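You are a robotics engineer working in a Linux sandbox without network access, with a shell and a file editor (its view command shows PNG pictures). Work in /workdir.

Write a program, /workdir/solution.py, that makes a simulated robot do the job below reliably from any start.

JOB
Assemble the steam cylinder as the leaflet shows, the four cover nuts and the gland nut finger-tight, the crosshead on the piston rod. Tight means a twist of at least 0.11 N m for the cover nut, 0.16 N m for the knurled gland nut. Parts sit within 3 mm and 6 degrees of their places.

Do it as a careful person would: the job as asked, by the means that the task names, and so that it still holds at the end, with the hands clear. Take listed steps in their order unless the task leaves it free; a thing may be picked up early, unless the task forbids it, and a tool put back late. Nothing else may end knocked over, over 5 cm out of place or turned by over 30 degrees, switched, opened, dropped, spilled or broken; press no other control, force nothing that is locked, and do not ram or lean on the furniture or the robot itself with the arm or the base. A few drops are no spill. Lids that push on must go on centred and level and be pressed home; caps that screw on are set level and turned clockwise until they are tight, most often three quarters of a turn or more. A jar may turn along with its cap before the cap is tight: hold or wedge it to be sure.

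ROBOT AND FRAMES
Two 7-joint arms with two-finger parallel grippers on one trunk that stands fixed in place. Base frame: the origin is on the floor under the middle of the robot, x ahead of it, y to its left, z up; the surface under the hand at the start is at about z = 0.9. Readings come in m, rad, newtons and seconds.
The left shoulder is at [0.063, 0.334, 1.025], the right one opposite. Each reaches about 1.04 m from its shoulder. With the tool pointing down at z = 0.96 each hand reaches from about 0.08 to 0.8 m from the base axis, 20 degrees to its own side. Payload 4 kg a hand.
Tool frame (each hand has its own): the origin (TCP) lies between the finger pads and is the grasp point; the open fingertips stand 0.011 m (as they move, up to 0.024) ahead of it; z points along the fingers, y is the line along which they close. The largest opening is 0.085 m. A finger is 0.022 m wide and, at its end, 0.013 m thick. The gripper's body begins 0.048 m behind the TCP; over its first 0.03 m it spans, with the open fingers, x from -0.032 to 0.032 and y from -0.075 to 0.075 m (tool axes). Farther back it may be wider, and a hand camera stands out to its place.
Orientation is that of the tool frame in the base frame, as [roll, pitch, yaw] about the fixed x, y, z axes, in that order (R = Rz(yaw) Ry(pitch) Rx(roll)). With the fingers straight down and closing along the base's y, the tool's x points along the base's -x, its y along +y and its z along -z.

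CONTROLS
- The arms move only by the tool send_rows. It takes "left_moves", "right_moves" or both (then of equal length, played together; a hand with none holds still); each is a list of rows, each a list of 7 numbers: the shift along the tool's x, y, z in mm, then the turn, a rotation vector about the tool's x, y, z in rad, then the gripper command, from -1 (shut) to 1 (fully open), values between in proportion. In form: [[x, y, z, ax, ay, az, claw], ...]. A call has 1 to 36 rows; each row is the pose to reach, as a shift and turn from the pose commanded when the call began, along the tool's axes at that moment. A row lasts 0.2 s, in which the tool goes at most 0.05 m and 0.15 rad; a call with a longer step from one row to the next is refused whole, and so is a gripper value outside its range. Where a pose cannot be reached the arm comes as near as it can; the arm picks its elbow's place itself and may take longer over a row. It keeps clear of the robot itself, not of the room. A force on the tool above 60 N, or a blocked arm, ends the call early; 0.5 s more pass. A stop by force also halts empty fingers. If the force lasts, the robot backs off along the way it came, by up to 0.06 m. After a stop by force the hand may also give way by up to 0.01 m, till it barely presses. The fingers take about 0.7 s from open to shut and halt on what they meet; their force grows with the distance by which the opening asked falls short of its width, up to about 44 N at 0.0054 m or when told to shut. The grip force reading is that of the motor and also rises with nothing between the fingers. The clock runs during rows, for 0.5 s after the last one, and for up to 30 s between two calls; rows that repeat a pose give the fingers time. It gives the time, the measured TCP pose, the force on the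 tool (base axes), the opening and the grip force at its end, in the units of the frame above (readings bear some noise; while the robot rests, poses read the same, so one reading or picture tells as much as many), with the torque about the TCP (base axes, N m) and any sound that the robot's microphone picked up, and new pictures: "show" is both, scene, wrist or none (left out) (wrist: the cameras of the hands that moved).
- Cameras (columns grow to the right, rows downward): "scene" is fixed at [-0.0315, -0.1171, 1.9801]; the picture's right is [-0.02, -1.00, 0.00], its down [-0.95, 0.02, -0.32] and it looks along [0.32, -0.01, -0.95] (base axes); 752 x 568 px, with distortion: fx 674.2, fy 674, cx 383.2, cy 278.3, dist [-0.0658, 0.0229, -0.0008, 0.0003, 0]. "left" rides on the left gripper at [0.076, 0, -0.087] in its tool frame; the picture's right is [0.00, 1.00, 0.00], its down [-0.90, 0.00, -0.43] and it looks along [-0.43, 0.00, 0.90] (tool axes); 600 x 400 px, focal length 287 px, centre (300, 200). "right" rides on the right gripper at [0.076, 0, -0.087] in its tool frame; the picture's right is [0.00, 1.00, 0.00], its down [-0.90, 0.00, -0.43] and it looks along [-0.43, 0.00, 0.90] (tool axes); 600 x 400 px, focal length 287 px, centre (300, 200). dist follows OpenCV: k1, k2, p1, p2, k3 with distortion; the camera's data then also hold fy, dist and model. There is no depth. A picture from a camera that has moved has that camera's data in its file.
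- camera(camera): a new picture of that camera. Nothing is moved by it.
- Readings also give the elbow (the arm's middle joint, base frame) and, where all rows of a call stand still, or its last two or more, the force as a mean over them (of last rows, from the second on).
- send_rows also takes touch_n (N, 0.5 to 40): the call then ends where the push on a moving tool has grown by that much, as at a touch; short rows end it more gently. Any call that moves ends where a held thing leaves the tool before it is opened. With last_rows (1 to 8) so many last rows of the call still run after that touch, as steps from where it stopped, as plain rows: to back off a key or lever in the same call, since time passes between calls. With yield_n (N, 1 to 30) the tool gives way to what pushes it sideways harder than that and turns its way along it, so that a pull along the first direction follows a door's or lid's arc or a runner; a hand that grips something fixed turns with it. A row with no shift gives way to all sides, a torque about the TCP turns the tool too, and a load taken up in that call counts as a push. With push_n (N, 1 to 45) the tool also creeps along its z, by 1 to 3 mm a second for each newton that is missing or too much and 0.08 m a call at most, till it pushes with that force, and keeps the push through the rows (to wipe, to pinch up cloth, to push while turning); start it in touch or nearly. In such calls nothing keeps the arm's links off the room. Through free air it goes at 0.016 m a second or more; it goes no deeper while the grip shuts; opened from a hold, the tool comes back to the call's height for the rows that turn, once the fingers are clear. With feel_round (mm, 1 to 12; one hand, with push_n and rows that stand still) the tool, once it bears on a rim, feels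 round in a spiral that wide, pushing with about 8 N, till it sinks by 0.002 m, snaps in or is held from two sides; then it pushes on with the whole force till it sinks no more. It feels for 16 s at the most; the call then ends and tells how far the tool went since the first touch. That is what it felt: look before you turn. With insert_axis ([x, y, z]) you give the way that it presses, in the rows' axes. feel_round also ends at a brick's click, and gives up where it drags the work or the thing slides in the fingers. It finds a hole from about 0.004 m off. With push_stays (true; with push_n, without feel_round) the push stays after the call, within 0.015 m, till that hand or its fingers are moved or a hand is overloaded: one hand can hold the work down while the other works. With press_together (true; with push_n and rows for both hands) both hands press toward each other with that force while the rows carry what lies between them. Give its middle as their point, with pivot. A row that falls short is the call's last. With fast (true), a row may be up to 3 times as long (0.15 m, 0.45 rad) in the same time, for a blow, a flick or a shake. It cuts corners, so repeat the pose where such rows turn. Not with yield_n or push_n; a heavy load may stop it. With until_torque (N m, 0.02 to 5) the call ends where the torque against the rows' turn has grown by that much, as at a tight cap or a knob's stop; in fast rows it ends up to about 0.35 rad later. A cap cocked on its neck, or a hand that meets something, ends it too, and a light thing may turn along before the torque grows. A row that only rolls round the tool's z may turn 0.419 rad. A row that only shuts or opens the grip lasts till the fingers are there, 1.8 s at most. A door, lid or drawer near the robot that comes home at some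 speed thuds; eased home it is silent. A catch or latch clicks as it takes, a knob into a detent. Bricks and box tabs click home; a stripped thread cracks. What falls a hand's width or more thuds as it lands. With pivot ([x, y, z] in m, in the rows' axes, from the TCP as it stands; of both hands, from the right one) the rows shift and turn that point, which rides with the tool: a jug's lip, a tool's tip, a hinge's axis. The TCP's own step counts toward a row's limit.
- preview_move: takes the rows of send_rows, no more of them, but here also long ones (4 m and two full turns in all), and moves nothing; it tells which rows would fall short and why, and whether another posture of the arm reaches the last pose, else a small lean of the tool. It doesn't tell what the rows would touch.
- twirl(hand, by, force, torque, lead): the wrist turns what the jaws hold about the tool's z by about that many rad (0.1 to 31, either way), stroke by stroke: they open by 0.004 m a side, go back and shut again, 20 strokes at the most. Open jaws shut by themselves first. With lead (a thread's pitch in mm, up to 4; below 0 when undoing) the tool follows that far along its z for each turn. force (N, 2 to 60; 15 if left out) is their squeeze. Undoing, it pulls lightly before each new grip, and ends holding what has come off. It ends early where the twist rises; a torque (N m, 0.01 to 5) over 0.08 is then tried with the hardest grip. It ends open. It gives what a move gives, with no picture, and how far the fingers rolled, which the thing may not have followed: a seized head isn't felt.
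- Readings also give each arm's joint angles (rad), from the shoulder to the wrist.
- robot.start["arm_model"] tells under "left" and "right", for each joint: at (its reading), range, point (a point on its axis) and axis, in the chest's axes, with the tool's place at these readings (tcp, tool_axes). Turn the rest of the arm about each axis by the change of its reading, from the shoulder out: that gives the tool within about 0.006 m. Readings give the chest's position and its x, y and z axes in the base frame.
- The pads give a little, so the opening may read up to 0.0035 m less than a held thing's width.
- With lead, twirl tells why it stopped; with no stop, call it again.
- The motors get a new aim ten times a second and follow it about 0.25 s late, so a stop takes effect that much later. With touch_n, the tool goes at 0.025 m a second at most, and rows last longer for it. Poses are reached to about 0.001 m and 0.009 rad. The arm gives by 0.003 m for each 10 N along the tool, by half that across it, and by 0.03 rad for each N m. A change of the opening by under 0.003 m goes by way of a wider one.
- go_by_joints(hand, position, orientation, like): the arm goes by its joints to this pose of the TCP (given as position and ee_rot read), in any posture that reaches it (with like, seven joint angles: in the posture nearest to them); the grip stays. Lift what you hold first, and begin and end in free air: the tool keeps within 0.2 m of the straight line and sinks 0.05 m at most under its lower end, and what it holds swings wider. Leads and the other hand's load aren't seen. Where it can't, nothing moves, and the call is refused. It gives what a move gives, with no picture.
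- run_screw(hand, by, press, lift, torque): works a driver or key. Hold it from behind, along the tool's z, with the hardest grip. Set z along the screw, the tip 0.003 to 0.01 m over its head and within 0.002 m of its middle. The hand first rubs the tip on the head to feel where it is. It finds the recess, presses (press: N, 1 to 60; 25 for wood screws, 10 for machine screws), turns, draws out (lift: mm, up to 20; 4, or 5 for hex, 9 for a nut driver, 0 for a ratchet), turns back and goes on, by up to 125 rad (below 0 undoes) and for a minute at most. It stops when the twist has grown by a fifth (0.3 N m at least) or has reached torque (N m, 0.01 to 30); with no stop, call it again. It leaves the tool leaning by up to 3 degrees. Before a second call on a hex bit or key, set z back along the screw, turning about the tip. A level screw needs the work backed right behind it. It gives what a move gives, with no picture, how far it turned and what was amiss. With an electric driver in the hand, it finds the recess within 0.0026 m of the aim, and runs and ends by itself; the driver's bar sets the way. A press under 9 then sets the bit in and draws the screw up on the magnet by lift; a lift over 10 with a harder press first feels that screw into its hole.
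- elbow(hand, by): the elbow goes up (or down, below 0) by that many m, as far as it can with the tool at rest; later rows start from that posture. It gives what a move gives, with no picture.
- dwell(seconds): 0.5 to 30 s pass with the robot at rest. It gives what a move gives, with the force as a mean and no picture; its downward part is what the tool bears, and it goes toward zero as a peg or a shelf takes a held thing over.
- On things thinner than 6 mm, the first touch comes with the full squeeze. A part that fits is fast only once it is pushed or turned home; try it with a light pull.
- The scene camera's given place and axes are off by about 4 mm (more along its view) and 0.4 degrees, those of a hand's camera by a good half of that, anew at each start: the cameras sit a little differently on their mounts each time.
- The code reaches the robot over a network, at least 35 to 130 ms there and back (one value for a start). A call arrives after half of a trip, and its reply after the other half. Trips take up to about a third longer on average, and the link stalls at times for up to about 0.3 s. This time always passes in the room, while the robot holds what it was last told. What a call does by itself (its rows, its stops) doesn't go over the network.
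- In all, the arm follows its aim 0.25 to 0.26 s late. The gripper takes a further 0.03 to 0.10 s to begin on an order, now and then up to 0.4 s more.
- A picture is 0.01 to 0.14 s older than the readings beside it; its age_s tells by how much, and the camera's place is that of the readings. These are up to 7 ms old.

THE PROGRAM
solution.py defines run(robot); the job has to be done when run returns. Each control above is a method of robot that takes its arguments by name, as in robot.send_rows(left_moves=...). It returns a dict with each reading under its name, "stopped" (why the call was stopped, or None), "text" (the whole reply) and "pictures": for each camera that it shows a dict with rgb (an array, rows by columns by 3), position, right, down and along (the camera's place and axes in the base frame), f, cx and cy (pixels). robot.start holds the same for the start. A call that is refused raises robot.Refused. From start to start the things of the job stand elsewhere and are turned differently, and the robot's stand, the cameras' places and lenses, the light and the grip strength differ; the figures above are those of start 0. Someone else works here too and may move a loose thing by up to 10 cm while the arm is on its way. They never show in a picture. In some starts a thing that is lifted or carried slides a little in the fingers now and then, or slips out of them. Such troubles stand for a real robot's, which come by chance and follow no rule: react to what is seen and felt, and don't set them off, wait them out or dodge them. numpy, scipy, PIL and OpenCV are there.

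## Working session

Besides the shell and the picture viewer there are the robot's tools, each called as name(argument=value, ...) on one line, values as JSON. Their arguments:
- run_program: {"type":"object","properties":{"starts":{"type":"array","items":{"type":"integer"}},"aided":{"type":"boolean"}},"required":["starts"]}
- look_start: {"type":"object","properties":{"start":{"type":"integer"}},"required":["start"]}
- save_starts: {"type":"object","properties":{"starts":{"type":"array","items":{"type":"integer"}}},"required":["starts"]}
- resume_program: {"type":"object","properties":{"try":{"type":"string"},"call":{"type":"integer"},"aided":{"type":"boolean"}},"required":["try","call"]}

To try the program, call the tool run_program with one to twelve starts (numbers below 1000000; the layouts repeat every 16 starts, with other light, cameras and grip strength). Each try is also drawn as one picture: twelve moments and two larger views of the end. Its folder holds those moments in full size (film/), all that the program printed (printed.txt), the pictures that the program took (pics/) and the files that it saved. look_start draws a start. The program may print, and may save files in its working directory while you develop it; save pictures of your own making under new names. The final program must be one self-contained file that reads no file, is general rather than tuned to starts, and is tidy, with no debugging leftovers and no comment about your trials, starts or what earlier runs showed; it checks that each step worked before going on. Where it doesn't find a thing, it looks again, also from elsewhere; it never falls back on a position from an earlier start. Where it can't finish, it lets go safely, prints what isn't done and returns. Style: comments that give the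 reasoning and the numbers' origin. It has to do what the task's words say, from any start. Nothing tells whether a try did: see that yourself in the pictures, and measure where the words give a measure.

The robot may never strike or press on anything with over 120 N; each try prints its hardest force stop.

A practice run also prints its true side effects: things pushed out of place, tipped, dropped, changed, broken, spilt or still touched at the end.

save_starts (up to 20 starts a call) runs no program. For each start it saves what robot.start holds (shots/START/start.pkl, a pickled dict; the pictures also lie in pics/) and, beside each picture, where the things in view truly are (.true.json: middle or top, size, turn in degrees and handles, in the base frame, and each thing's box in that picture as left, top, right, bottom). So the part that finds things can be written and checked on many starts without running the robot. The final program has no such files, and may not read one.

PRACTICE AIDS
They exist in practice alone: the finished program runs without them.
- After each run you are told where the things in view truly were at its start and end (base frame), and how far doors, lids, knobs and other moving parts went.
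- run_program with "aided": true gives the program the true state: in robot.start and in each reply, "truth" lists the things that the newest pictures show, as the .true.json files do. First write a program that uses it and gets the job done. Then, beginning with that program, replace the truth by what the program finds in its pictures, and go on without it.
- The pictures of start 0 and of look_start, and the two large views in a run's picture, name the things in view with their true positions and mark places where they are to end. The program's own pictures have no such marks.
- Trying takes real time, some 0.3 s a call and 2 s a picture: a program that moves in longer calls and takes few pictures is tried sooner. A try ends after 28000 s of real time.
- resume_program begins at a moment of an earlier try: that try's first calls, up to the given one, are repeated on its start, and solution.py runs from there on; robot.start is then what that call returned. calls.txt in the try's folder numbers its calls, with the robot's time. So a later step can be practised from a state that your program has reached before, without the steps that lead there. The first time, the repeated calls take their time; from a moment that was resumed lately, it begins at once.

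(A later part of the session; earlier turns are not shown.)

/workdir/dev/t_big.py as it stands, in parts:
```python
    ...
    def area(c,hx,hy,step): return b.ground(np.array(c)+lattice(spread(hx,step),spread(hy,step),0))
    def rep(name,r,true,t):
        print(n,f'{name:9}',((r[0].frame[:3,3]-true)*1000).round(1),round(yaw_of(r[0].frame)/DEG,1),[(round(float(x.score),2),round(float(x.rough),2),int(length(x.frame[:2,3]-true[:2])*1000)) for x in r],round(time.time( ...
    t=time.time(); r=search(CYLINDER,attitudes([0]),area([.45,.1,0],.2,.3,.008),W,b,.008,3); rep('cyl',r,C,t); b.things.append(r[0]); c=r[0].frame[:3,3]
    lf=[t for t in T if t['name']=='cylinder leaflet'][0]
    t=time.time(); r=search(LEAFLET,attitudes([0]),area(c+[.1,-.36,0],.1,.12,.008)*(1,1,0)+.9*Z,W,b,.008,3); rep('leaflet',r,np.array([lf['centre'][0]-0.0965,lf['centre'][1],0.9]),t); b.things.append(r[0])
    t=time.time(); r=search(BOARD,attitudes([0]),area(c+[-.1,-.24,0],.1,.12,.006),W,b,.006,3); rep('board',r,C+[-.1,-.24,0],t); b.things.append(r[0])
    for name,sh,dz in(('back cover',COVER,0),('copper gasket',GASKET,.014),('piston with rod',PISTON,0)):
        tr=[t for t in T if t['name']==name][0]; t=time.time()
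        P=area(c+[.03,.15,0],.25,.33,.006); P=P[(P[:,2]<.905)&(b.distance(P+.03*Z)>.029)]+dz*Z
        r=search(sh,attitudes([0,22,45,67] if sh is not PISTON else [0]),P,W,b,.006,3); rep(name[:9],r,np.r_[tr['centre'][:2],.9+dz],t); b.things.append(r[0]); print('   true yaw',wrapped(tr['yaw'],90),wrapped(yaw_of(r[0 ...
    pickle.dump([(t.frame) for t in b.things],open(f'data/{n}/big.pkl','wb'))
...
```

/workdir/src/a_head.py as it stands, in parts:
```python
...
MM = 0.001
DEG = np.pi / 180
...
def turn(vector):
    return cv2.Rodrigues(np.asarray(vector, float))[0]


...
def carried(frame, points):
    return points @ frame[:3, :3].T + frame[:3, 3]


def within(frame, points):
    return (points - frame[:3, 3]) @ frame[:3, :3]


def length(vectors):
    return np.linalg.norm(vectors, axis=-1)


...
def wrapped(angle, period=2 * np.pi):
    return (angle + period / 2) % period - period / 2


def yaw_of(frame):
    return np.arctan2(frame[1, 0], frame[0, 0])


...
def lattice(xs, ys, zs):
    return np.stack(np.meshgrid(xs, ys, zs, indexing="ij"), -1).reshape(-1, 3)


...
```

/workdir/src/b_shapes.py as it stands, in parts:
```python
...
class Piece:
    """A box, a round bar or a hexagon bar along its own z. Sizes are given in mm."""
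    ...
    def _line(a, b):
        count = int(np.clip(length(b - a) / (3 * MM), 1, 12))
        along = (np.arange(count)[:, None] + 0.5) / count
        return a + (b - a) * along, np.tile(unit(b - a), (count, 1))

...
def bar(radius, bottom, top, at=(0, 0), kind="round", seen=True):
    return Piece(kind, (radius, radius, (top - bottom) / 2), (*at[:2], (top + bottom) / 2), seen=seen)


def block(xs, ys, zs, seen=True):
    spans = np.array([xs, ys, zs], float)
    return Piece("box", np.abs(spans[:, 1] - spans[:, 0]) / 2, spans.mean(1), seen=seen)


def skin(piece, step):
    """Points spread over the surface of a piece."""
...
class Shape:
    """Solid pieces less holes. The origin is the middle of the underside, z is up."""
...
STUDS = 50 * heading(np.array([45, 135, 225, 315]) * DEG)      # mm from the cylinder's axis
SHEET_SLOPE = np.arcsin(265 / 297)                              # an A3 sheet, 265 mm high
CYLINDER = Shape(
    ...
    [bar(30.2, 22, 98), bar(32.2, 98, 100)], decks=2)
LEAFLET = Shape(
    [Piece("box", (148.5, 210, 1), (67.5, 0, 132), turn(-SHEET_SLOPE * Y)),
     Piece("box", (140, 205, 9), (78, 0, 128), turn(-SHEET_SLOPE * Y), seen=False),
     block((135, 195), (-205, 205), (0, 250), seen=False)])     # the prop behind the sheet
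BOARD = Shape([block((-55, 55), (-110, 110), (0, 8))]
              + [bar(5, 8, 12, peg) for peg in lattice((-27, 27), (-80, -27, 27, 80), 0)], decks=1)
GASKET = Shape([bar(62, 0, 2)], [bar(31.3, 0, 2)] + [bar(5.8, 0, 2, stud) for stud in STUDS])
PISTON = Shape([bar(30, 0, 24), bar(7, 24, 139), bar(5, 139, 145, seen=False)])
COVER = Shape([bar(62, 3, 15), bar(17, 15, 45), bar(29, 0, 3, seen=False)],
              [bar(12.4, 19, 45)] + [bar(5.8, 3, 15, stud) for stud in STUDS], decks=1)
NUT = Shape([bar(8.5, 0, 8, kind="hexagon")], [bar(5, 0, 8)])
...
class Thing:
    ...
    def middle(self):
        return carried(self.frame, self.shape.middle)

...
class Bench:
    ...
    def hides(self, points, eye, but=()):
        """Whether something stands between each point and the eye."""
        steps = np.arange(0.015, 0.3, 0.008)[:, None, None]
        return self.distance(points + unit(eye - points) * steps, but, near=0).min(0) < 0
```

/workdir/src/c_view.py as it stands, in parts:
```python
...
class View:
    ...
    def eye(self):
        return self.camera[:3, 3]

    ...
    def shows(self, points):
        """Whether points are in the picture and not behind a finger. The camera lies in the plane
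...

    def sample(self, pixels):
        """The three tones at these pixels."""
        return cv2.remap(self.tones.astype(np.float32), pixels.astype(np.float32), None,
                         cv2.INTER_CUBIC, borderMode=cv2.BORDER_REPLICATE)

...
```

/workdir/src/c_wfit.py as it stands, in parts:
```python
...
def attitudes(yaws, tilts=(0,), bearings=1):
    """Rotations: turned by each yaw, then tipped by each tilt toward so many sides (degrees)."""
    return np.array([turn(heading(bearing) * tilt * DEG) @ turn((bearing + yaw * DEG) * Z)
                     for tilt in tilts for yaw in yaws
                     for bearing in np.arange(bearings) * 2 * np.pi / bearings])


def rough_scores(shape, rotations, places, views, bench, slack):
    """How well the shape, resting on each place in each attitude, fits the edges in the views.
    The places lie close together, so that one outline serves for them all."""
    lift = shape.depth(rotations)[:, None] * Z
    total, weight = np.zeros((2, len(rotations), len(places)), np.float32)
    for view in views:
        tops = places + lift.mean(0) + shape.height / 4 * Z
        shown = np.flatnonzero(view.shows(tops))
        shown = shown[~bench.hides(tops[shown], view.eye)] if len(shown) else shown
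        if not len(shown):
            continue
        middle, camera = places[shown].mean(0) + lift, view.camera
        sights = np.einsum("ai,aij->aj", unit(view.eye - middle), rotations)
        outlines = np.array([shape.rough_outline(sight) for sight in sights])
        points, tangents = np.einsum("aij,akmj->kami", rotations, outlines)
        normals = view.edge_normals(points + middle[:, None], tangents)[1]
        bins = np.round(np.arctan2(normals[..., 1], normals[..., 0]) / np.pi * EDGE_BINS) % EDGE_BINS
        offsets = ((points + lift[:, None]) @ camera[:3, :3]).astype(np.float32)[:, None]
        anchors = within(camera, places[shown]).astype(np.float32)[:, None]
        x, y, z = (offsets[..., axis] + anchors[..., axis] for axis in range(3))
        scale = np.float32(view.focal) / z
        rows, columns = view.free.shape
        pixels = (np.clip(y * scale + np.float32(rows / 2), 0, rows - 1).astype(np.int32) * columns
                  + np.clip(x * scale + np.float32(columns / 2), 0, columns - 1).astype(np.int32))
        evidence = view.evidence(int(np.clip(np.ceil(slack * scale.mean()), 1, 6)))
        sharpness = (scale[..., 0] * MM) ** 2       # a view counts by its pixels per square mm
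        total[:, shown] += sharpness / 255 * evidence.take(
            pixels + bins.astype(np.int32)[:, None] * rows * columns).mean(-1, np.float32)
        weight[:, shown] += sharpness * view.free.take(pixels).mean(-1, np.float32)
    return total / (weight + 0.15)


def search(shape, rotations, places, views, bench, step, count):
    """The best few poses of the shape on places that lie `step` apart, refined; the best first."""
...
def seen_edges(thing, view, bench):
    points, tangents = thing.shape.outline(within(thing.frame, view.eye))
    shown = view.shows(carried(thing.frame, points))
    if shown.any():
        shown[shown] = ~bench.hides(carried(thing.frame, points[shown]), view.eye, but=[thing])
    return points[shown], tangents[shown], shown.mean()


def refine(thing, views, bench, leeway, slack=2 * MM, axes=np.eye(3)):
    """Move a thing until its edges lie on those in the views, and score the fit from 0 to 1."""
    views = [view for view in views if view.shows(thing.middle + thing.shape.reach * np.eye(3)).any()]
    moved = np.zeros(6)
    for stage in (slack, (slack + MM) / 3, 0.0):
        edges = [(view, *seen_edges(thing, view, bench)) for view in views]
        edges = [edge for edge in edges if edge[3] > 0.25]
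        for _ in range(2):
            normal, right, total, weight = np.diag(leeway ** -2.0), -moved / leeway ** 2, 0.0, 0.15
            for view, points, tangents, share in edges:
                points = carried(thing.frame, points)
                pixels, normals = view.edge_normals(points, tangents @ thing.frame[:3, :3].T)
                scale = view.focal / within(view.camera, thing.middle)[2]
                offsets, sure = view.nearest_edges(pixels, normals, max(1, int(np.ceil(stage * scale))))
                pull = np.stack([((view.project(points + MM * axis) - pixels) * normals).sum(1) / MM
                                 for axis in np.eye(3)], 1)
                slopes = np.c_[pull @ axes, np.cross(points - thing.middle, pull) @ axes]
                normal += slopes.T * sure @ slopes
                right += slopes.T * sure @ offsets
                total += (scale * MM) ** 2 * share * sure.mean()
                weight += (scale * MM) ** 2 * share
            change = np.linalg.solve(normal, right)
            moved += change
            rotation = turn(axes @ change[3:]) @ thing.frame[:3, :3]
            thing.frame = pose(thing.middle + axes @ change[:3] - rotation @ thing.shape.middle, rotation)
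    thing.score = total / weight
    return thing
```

View /workdir/v/m.png

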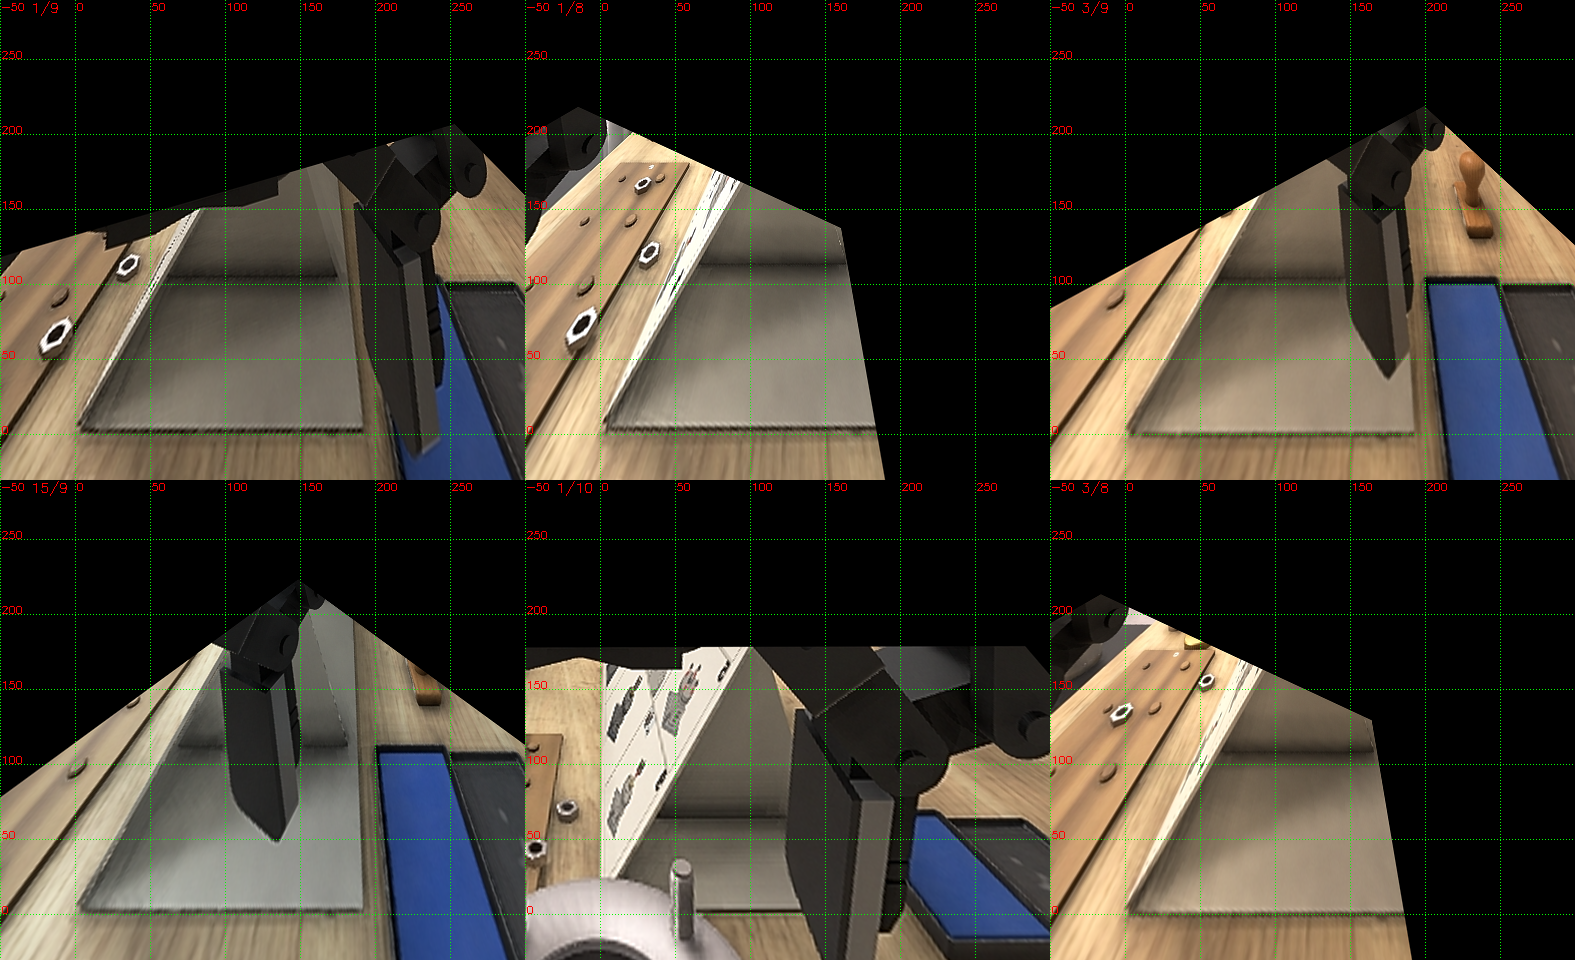

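View /workdir/v/n.png

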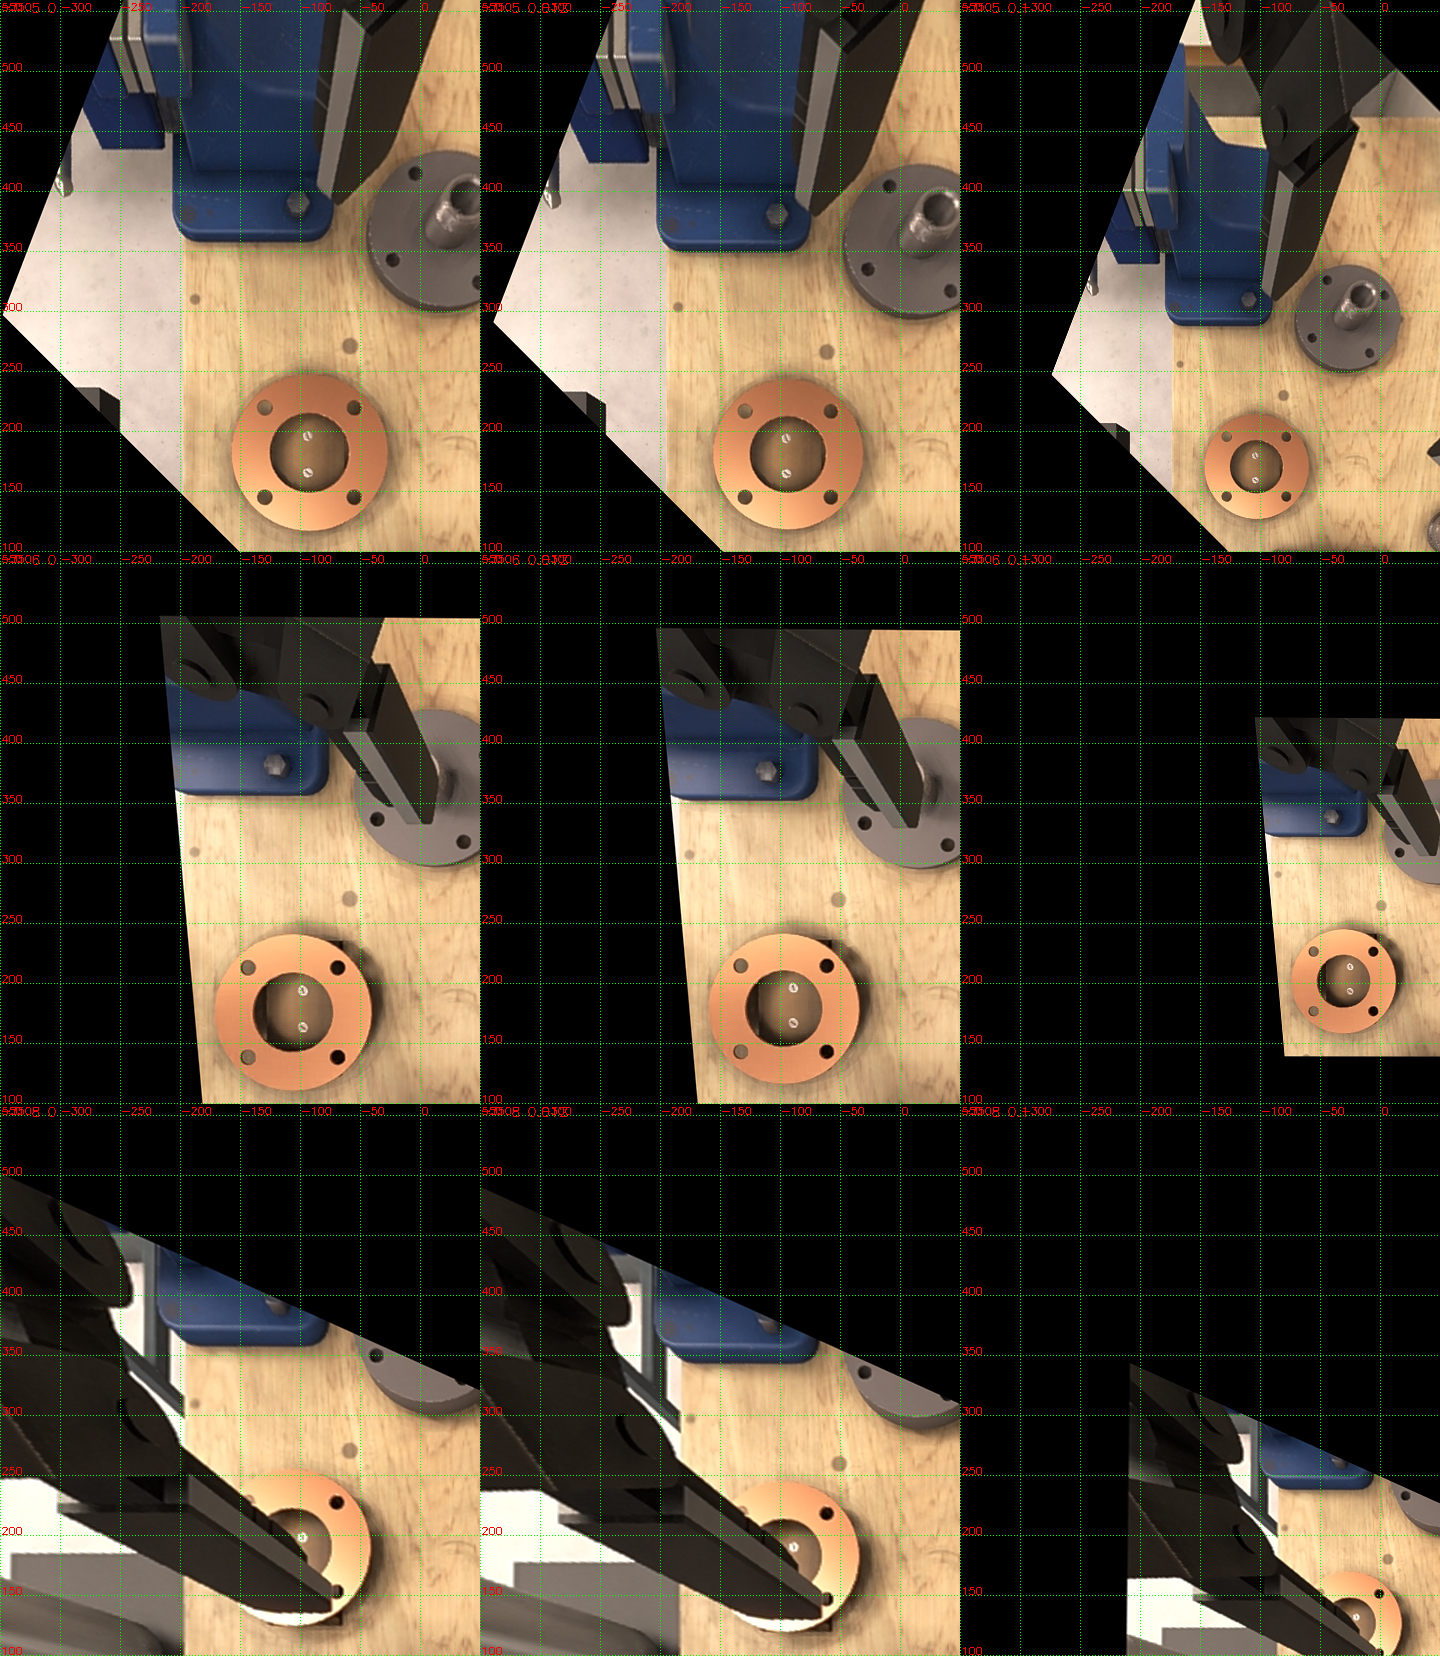

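```bash
cd /workdir && python3 - <<'E'
p='/workdir/src/b_shapes.py'; s=open(p).read()
old=s[s.index('LEAFLET = Shape('):s.index('GASKET = Shape')]
new='''LEAFLET = Shape(
    [Piece("box", (148.5, 210, 1), (71, 0, 133), turn(-SHEET_SLOPE * Y)), block((2, 192), (-210, 210), (0, 2)),
     Piece("box", (125, 205, 18), (97, 0, 135), turn(-SHEET_SLOPE * Y), seen=False),
     block((40, 190), (-205, 205), (0, 50), seen=False), block((135, 190), (-105, 105), (0, 250), seen=False)])
BOARD = Shape([block((-55, 55), (-115, 115), (0, 8))]
              + [bar(4.2, 8, 12, peg) for peg in lattice((-27, 27), (-78, -26, 26, 78), 0)], decks=1)
VICE = Shape([block((-66, 66), (-86, 86), (0, 13)), block((-140, 90), (-50, 50), (13, 135), seen=False)])
STAND = Shape([block((-34, 34), (-56, 56), (0, 4))]     # the gasket lies on its two rails
              + [block((-34, 34), (side * 44, side * 56), (0, 14)) for side in (-1, 1)], decks=1)
'''
s=s.replace(old,new).replace("SHEET_SLOPE = np.arcsin(265 / 297)                              # an A3 sheet, 265 mm high","SHEET_SLOPE = 62 * DEG")
s=s.replace("(3 * MM), 1, 12))","(3 * MM), 1, 24))")
open(p,'w').write(s)
p='/workdir/src/c_wfit.py'; s=open(p).read()
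s=s.replace('''        tops = places + lift.mean(0) + shape.height / 4 * Z
        shown = np.flatnonzero(view.shows(tops))
        shown = shown[~bench.hides(tops[shown], view.eye)] if len(shown) else shown
        if not len(shown):
            continue
''','''        shown = np.arange(len(places))
        if shape.reach < 0.1:               # a large thing may show in part though its middle does not
            tops = places + lift.mean(0) + shape.height / 4 * Z
            shown = np.flatnonzero(view.shows(tops))
            shown = shown[~bench.hides(tops[shown], view.eye)]
        if not len(shown):
            continue
''').replace("np.float32(view.focal) / z","np.float32(view.focal) / np.maximum(z, 0.05)")
s=s.replace('''        sharpness = (scale[..., 0] * MM) ** 2       # a view counts by its pixels per square mm
''','''        sharpness = view.sharpness(middle[0])
''')
s=s.replace('''    views = [view for view in views if view.shows(thing.middle + thing.shape.reach * np.eye(3)).any()]
''','''    body = carried(thing.frame, thing.shape.skin[::7])
    views = [view for view in views if view.shows(body).mean() > 0.1]
    views = sorted(views, key=lambda view: -view.sharpness(thing.middle) * view.shows(body).mean())[:6]
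''').replace("edge[3] > 0.25","edge[3] > 0.15").replace("scale = view.focal / within(view.camera, thing.middle)[2]","scale = view.focal / np.median(within(view.camera, points)[:, 2])")
s=s.replace("(scale * MM) ** 2 * share","view.sharpness(thing.middle) * share")
s=s.replace('''    if shown.any():
        shown[shown] = ''','''    shown[shown] = ''')
open(p,'w').write(s)
p='/workdir/src/c_view.py'; s=open(p).read()
s=s.replace('''    def sample(self''','''    def sharpness(self, point):
        """Pixels to the square mm: the weight of this view against others."""
        return np.float32(self.focal * MM / length(point - self.eye)) ** 2

    def sample(self''')
open(p,'w').write(s)
p='/workdir/dev/t_big.py'; s=open(p).read()
s=s.replace("    for name,sh,dz in","    t=time.time(); r=search(VICE,attitudes([0]),area(c+[-.14,.44,0],.1,.1,.006),W,b,.006,3); rep('vice',r,C+[-.139,.44,0],t); b.things.append(r[0])\n    for name,sh,dz in")
s=s.replace("; print('   true yaw',wrapped(tr['yaw'],90),wrapped(yaw_of(r[0].frame)/DEG,90).round(1))","").replace("rep(name[:9],r,","rep(name[:6]+str(int(wrapped(tr['yaw'],90))),r,").replace("round(yaw_of(r[0].frame)/DEG,1)","round(wrapped(yaw_of(r[0].frame)/DEG,90),1)").replace("c+[.1,-.36,0],.1,.12","c+[.1,-.36,0],.08,.08").replace("for x in r]","for x in r[:2]]").replace("c+[.03,.15,0],.25,.33","c+[.03,.17,0],.25,.35")
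open(p,'w').write(s)
E
cat > dev/par.sh <<'E'
#!/bin/bash
# usage: par.sh script [args] : runs layouts 0-7 and 8-15 side by side
python3 $1 0 1 2 3 4 5 6 7 > /tmp/a.txt 2>&1 & python3 $1 8 9 10 11 12 13 14 15 > /tmp/b.txt 2>&1; wait; cat /tmp/a.txt /tmp/b.txt
E
chmod +x dev/par.sh; dev/par.sh dev/t_big.py | sort -k2,2.5 -s | cut -c1-110
```

```text
0 back c39  [ 0.1 -1.6 -0.3] 39.4 [(0.72, 0.39, 1), (0.47, 0.31, 201)] 5.0
1 back c32  [-0.2 -1.1 -0.3] 32.3 [(0.74, 0.36, 1), (0.49, 0.36, 260)] 3.9
2 back c-6  [-1.  -0.1 -0.2] -5.9 [(0.66, 0.41, 1), (0.45, 0.35, 280)] 3.8
3 back c-15 [ 1.   0.  -0.1] -2.5 [(0.52, 0.38, 0), (0.46, 0.34, 207)] 3.5
4 back c-36 [-0.8  0.1 -0.3] -36.2 [(0.72, 0.42, 0), (0.47, 0.35, 213)] 3.1
5 back c-9  [ 0.1  0.9 -0.2] -9.2 [(0.71, 0.38, 0), (0.49, 0.34, 228)] 3.3
6 back c-13 [ 0.8  0.1 -0.2] -25.1 [(0.53, 0.42, 0), (0.46, 0.34, 223)] 2.9
7 back c5   [-0.9 -2.  -0.4] 5.0 [(0.71, 0.48, 2), (0.47, 0.3, 179)] 3.3
8 back c25  [-1.1 -0.3 -0.3] 24.6 [(0.73, 0.47, 1), (0.47, 0.35, 190)] 4.8
9 back c20  [ 0.7 -1.  -0.2] 19.6 [(0.61, 0.43, 1), (0.42, 0.33, 281)] 3.8
10 back c16  [ 1.   0.1 -0.4] 15.9 [(0.7, 0.4, 0), (0.45, 0.35, 221)] 3.8
11 back c14  [ 0.4 -0.5 -0.4] 14.0 [(0.68, 0.41, 0), (0.45, 0.3, 163)] 3.5
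12 back c-36 [ 0.1 -1.5 -0.4] -36.3 [(0.7, 0.4, 1), (0.44, 0.35, 216)] 2.9
13 back c-39 [ 0.3  0.3 -0.2] -39.2 [(0.75, 0.42, 0), (0.48, 0.34, 245)] 2.8
14 back c13  [-0.5 -0.1 -0.3] 13.2 [(0.7, 0.39, 0), (0.46, 0.36, 226)] 3.3
15 back c-45 [-0.1 -0.9 -0.2] 44.6 [(0.74, 0.49, 0), (0.48, 0.36, 176)] 3.7
0 board     [ 0.6 -1.1 -0.1] -0.1 [(0.45, 0.45, 1), (0.27, 0.29, 106)] 6.0
1 board     [ 0.4 -1.1 -0.1] 0.0 [(0.43, 0.44, 1), (0.27, 0.26, 106)] 3.2
2 board     [-0.7 -0.3 -0.3] 0.0 [(0.4, 0.42, 0), (0.22, 0.26, 108)] 3.1
3 board     [-0.3  0.4  0. ] 0.0 [(0.42, 0.43, 0), (0.28, 0.27, 108)] 3.0
4 board     [-0.8 -0.4 -0.2] -0.0 [(0.45, 0.45, 0), (0.29, 0.27, 109)] 3.2
5 board     [-1.   0.8 -0.1] 0.1 [(0.47, 0.43, 1), (0.27, 0.28, 109)] 3.2
6 board     [-0.2  0.2 -0. ] -0.0 [(0.42, 0.43, 0), (0.24, 0.26, 108)] 2.5
7 board     [ 0.2 -1.   0. ] -0.2 [(0.4, 0.43, 1), (0.22, 0.26, 106)] 2.5
8 board     [-0.9 -0.9 -0.4] 0.0 [(0.47, 0.46, 1), (0.27, 0.28, 107)] 4.0
9 board     [1.  0.1 0.1] 0.1 [(0.4, 0.42, 1), (0.24, 0.27, 108)] 3.9
10 board     [ 0.   0.2 -0. ] -0.0 [(0.42, 0.44, 0), (0.25, 0.26, 108)] 3.9
11 board     [-0.2  0.1  0.3] 0.0 [(0.45, 0.45, 0), (0.26, 0.27, 107)] 2.8
12 board     [ 1.1 -1.1 -0. ] -0.1 [(0.45, 0.44, 1), (0.28, 0.28, 107)] 3.1
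13 board     [-0.   0.8 -0. ] -0.1 [(0.45, 0.45, 0), (0.29, 0.29, 108)] 3.1
14 board     [-0.6 -0.1 -0.2] 0.0 [(0.4, 0.41, 0), (0.23, 0.25, 108)] 3.2
15 board     [ 0.5 -0.5  0. ] -0.1 [(0.45, 0.43, 0), (0.29, 0.27, 107)] 2.8
0 copper-3  [-0.1 -0.9 -0.1] -2.6 [(0.85, 0.47, 0), (0.22, 0.25, 347)] 3.8
1 copper0   [ 0.1 -0.9 -0.2] 0.0 [(0.85, 0.58, 0), (0.23, 0.27, 290)] 4.3
2 copper0   [-0.6  0.3 -0.2] 0.0 [(0.82, 0.59, 0), (0.2, 0.23, 489)] 3.3
3 copper0   [ 0.8  0.3 -0. ] -0.1 [(0.84, 0.58, 0), (0.22, 0.27, 257)] 3.5
4 copper0   [-0.5  0.2 -0.2] -0.0 [(0.86, 0.59, 0), (0.18, 0.25, 286)] 2.8
5 copper-2  [ 0.4  0.7 -0.1] -1.6 [(0.85, 0.53, 0), (0.2, 0.25, 298)] 3.4
6 copper0   [ 0.6  0.3 -0.1] -0.0 [(0.85, 0.58, 0), (0.2, 0.24, 228)] 3.1
7 copper4   [-0.1 -1.4 -0. ] 3.9 [(0.85, 0.47, 1), (0.24, 0.25, 257)] 2.7
8 copper0   [-0.9  0.1 -0.1] -0.0 [(0.86, 0.6, 0), (0.24, 0.26, 289)] 3.8
9 copper1   [ 0.8 -0.9 -0.4] 1.4 [(0.77, 0.51, 1), (0.14, 0.22, 147)] 3.9
10 copper0   [ 1.   0.3 -0.3] -0.1 [(0.81, 0.59, 1), (0.21, 0.26, 242)] 3.2
11 copper2   [ 0.8  0.5 -0.2] 2.5 [(0.82, 0.49, 0), (0.22, 0.22, 491)] 3.4
12 copper0   [ 0.5 -1.6 -0.2] 0.1 [(0.82, 0.58, 1), (0.22, 0.24, 314)] 3.4
13 copper0   [ 0.8  1.  -0.3] -0.1 [(0.85, 0.59, 1), (0.26, 0.27, 309)] 2.4
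14 copper0   [-0.3  0.4 -0.2] 0.0 [(0.84, 0.59, 0), (0.18, 0.27, 226)] 3.1
15 copper0   [-0.2 -0.9 -0.2] -0.0 [(0.86, 0.59, 0), (0.2, 0.26, 125)] 3.4
0 cyl       [-0.  -1.2 -0.2] -0.1 [(0.74, 0.55, 1), (0.12, 0.43, 271)] 10.6
1 cyl       [ 0.2 -1.   0.1] 0.0 [(0.76, 0.51, 0), (0.17, 0.48, 351)] 7.4
2 cyl       [-0.8  0.2 -0.2] 0.1 [(0.7, 0.55, 0), (0.12, 0.4, 300)] 8.0
3 cyl       [ 0.6  0.4 -0.2] -0.0 [(0.72, 0.53, 0), (0.1, 0.43, 264)] 7.3
4 cyl       [-0.7  0.3 -0.1] -0.1 [(0.72, 0.55, 0), (0.12, 0.39, 263)] 7.5
5 cyl       [ 0.1  1.2 -0.1] 0.0 [(0.72, 0.56, 1), (0.13, 0.43, 345)] 5.6
6 cyl       [0.6 0.4 0.1] 0.0 [(0.71, 0.52, 0), (0.16, 0.42, 325)] 6.2
7 cyl       [-0.4 -1.2 -0.1] -0.0 [(0.72, 0.5, 1), (0.12, 0.38, 367)] 7.0
8 cyl       [-1.2  0.1 -0.1] -0.1 [(0.71, 0.56, 1), (0.15, 0.45, 338)] 11.2
9 cyl       [ 0.9 -0.7 -0. ] -0.0 [(0.63, 0.55, 1), (0.13, 0.48, 420)] 8.0
10 cyl       [ 0.8  0.4 -0. ] -0.0 [(0.71, 0.58, 0), (0.11, 0.42, 439)] 8.4
11 cyl       [ 0.1 -0.2  0. ] 0.0 [(0.68, 0.52, 0), (0.15, 0.5, 454)] 6.6
12 cyl       [ 0.5 -1.3 -0.1] 0.1 [(0.7, 0.53, 1), (0.14, 0.43, 363)] 7.3
13 cyl       [ 0.5  0.9 -0.1] -0.1 [(0.74, 0.55, 1), (0.14, 0.51, 377)] 6.0
14 cyl       [-0.3  0.6 -0.1] 0.1 [(0.7, 0.5, 0), (0.14, 0.38, 349)] 6.3
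15 cyl       [-0.3 -0.8 -0.1] 0.0 [(0.75, 0.56, 0), (0.14, 0.49, 378)] 6.2
0 leaflet   [ 1.6 -0.6  0.2] 0.0 [(0.72, 0.68, 1)] 0.6
1 leaflet   [ 1.6 -0.6  0.2] 0.1 [(0.67, 0.63, 1)] 0.4
2 leaflet   [0.6 1.7 0.2] -1.2 [(0.6, 0.64, 1)] 0.4
3 leaflet   [-0.2  0.9  0.3] 0.0 [(0.69, 0.72, 0)] 0.4
4 leaflet   [ 0.1 -0.6  0.2] 0.0 [(0.77, 0.66, 0)] 0.5
5 leaflet   [0.1 0.7 0.2] 0.0 [(0.75, 0.65, 0)] 0.2
6 leaflet   [-0.1  0.6  0.2] 0.1 [(0.75, 0.65, 0)] 0.4
7 leaflet   [ 1.3 -1.2  0.2] 0.0 [(0.69, 0.7, 1)] 0.4
8 leaflet   [-0.4 -1.4  0.2] 0.0 [(0.76, 0.68, 1)] 0.5
9 leaflet   [1.4 0.3 0.3] -0.1 [(0.7, 0.67, 1)] 0.5
10 leaflet   [0.3 0.4 0.3] 0.0 [(0.73, 0.67, 0)] 0.5
11 leaflet   [0.3 0.6 0.3] -0.1 [(0.69, 0.65, 0)] 0.4
12 leaflet   [ 1.7 -1.   0.3] 0.0 [(0.7, 0.66, 1)] 0.2
13 leaflet   [0.6 1.  0.2] -0.1 [(0.73, 0.7, 1)] 0.5
14 leaflet   [-0.   0.1  0.3] -0.2 [(0.7, 0.68, 0)] 0.3
15 leaflet   [ 1.6 -0.3  0.2] -0.1 [(0.75, 0.67, 1)] 0.5
0 piston-11 [ 0.2 -1.5 -0.1] 25.9 [(0.74, 0.51, 1), (0.22, 0.21, 195)] 2.4
1 piston-7  [-0.1 -1.1  0.1] 6.3 [(0.75, 0.51, 1), (0.26, 0.25, 100)] 2.8
2 piston29  [-1.   0.3  0. ] 9.9 [(0.7, 0.47, 1), (0.18, 0.2, 136)] 2.0
3 piston17  [0.5 0.5 0. ] 2.5 [(0.69, 0.49, 0), (0.25, 0.28, 134)] 2.1
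4 piston-44 [-0.7 -0.   0. ] -20.6 [(0.7, 0.49, 0), (0.22, 0.23, 112)] 1.5
5 piston26  [0.6 1.  0. ] 0.4 [(0.7, 0.45, 1), (0.24, 0.27, 159)] 2.1
6 piston30  [ 1.   0.6 -0. ] 2.6 [(0.69, 0.5, 1), (0.25, 0.24, 165)] 1.9
7 piston-40 [-0.9 -1.4 -0. ] -8.2 [(0.73, 0.47, 1), (0.23, 0.22, 150)] 2.1
8 piston20  [-1.4  0.  -0. ] 2.4 [(0.79, 0.45, 1), (0.25, 0.21, 137)] 2.3
9 piston-32 [ 1.4 -1.  -0. ] -4.8 [(0.65, 0.52, 1), (0.18, 0.25, 272)] 2.8
10 piston22  [0.3 0.2 0. ] 11.6 [(0.7, 0.48, 0), (0.24, 0.24, 157)] 1.7
11 piston-22 [ 0.6  0.1 -0. ] -16.9 [(0.65, 0.41, 0), (0.18, 0.24, 64)] 2.1
12 piston16  [ 0.1 -1.4 -0.1] -5.1 [(0.73, 0.43, 1), (0.24, 0.22, 120)] 1.8
13 piston9   [ 0.1  0.8 -0. ] 10.0 [(0.76, 0.51, 0), (0.26, 0.22, 139)] 1.5
14 piston-30 [-0.4  0.5  0.1] -1.5 [(0.71, 0.54, 0), (0.23, 0.24, 174)] 2.1
15 piston-5  [ 0.1 -0.6  0.1] 3.2 [(0.77, 0.46, 0), (0.21, 0.22, 419)] 2.3
0 vice      [0.8 2.2 0. ] 0.3 [(0.52, 0.61, 2), (0.11, 0.48, 95)] 1.8
1 vice      [-6.8 47.8 -0. ] 4.0 [(0.31, 0.59, 48), (0.26, 0.46, 48)] 0.9
2 vice      [-0.3 46.8 -0. ] 0.9 [(0.28, 0.63, 46), (0.19, 0.49, 55)] 1.0
3 vice      [1.7 4.1 0.1] -0.1 [(0.52, 0.59, 4), (0.17, 0.38, 99)] 1.1
4 vice      [ 0.5  2.6 -0. ] -0.2 [(0.43, 0.55, 2), (0.2, 0.34, 77)] 1.0
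5 vice      [0.8 5.  0.1] 0.2 [(0.51, 0.56, 5), (0.13, 0.51, 106)] 0.8
6 vice      [-39.2   3.   -0. ] -0.3 [(0.33, 0.45, 39), (0.22, 0.36, 51)] 0.7
7 vice      [-47.5   3.    0. ] -0.7 [(0.34, 0.39, 47), (0.32, 0.54, 50)] 0.9
8 vice      [-2.3  3.   0. ] -0.6 [(0.51, 0.55, 3), (0.17, 0.37, 101)] 1.2
9 vice      [2.6 3.5 0. ] 0.0 [(0.55, 0.52, 4), (0.14, 0.45, 96)] 1.1
10 vice      [ 9.  54.8 -0. ] -5.0 [(0.23, 0.81, 55), (0.13, 0.53, 124)] 1.1
11 vice      [-5.7 49.6 -0. ] 3.4 [(0.25, 0.61, 49), (0.22, 0.48, 56)] 0.8
12 vice      [-1.3 49.  -0. ] 2.1 [(0.32, 0.65, 48), (0.26, 0.42, 60)] 0.7
13 vice      [ 1.6  4.6 -0. ] -0.1 [(0.54, 0.57, 4), (0.22, 0.38, 77)] 0.6
14 vice      [ 0.6 52.3 -0. ] 0.3 [(0.35, 0.56, 52), (0.24, 0.34, 53)] 1.1
15 vice      [ 1.3  2.9 -0. ] -0.3 [(0.54, 0.52, 3), (0.2, 0.35, 79)] 1.0
```

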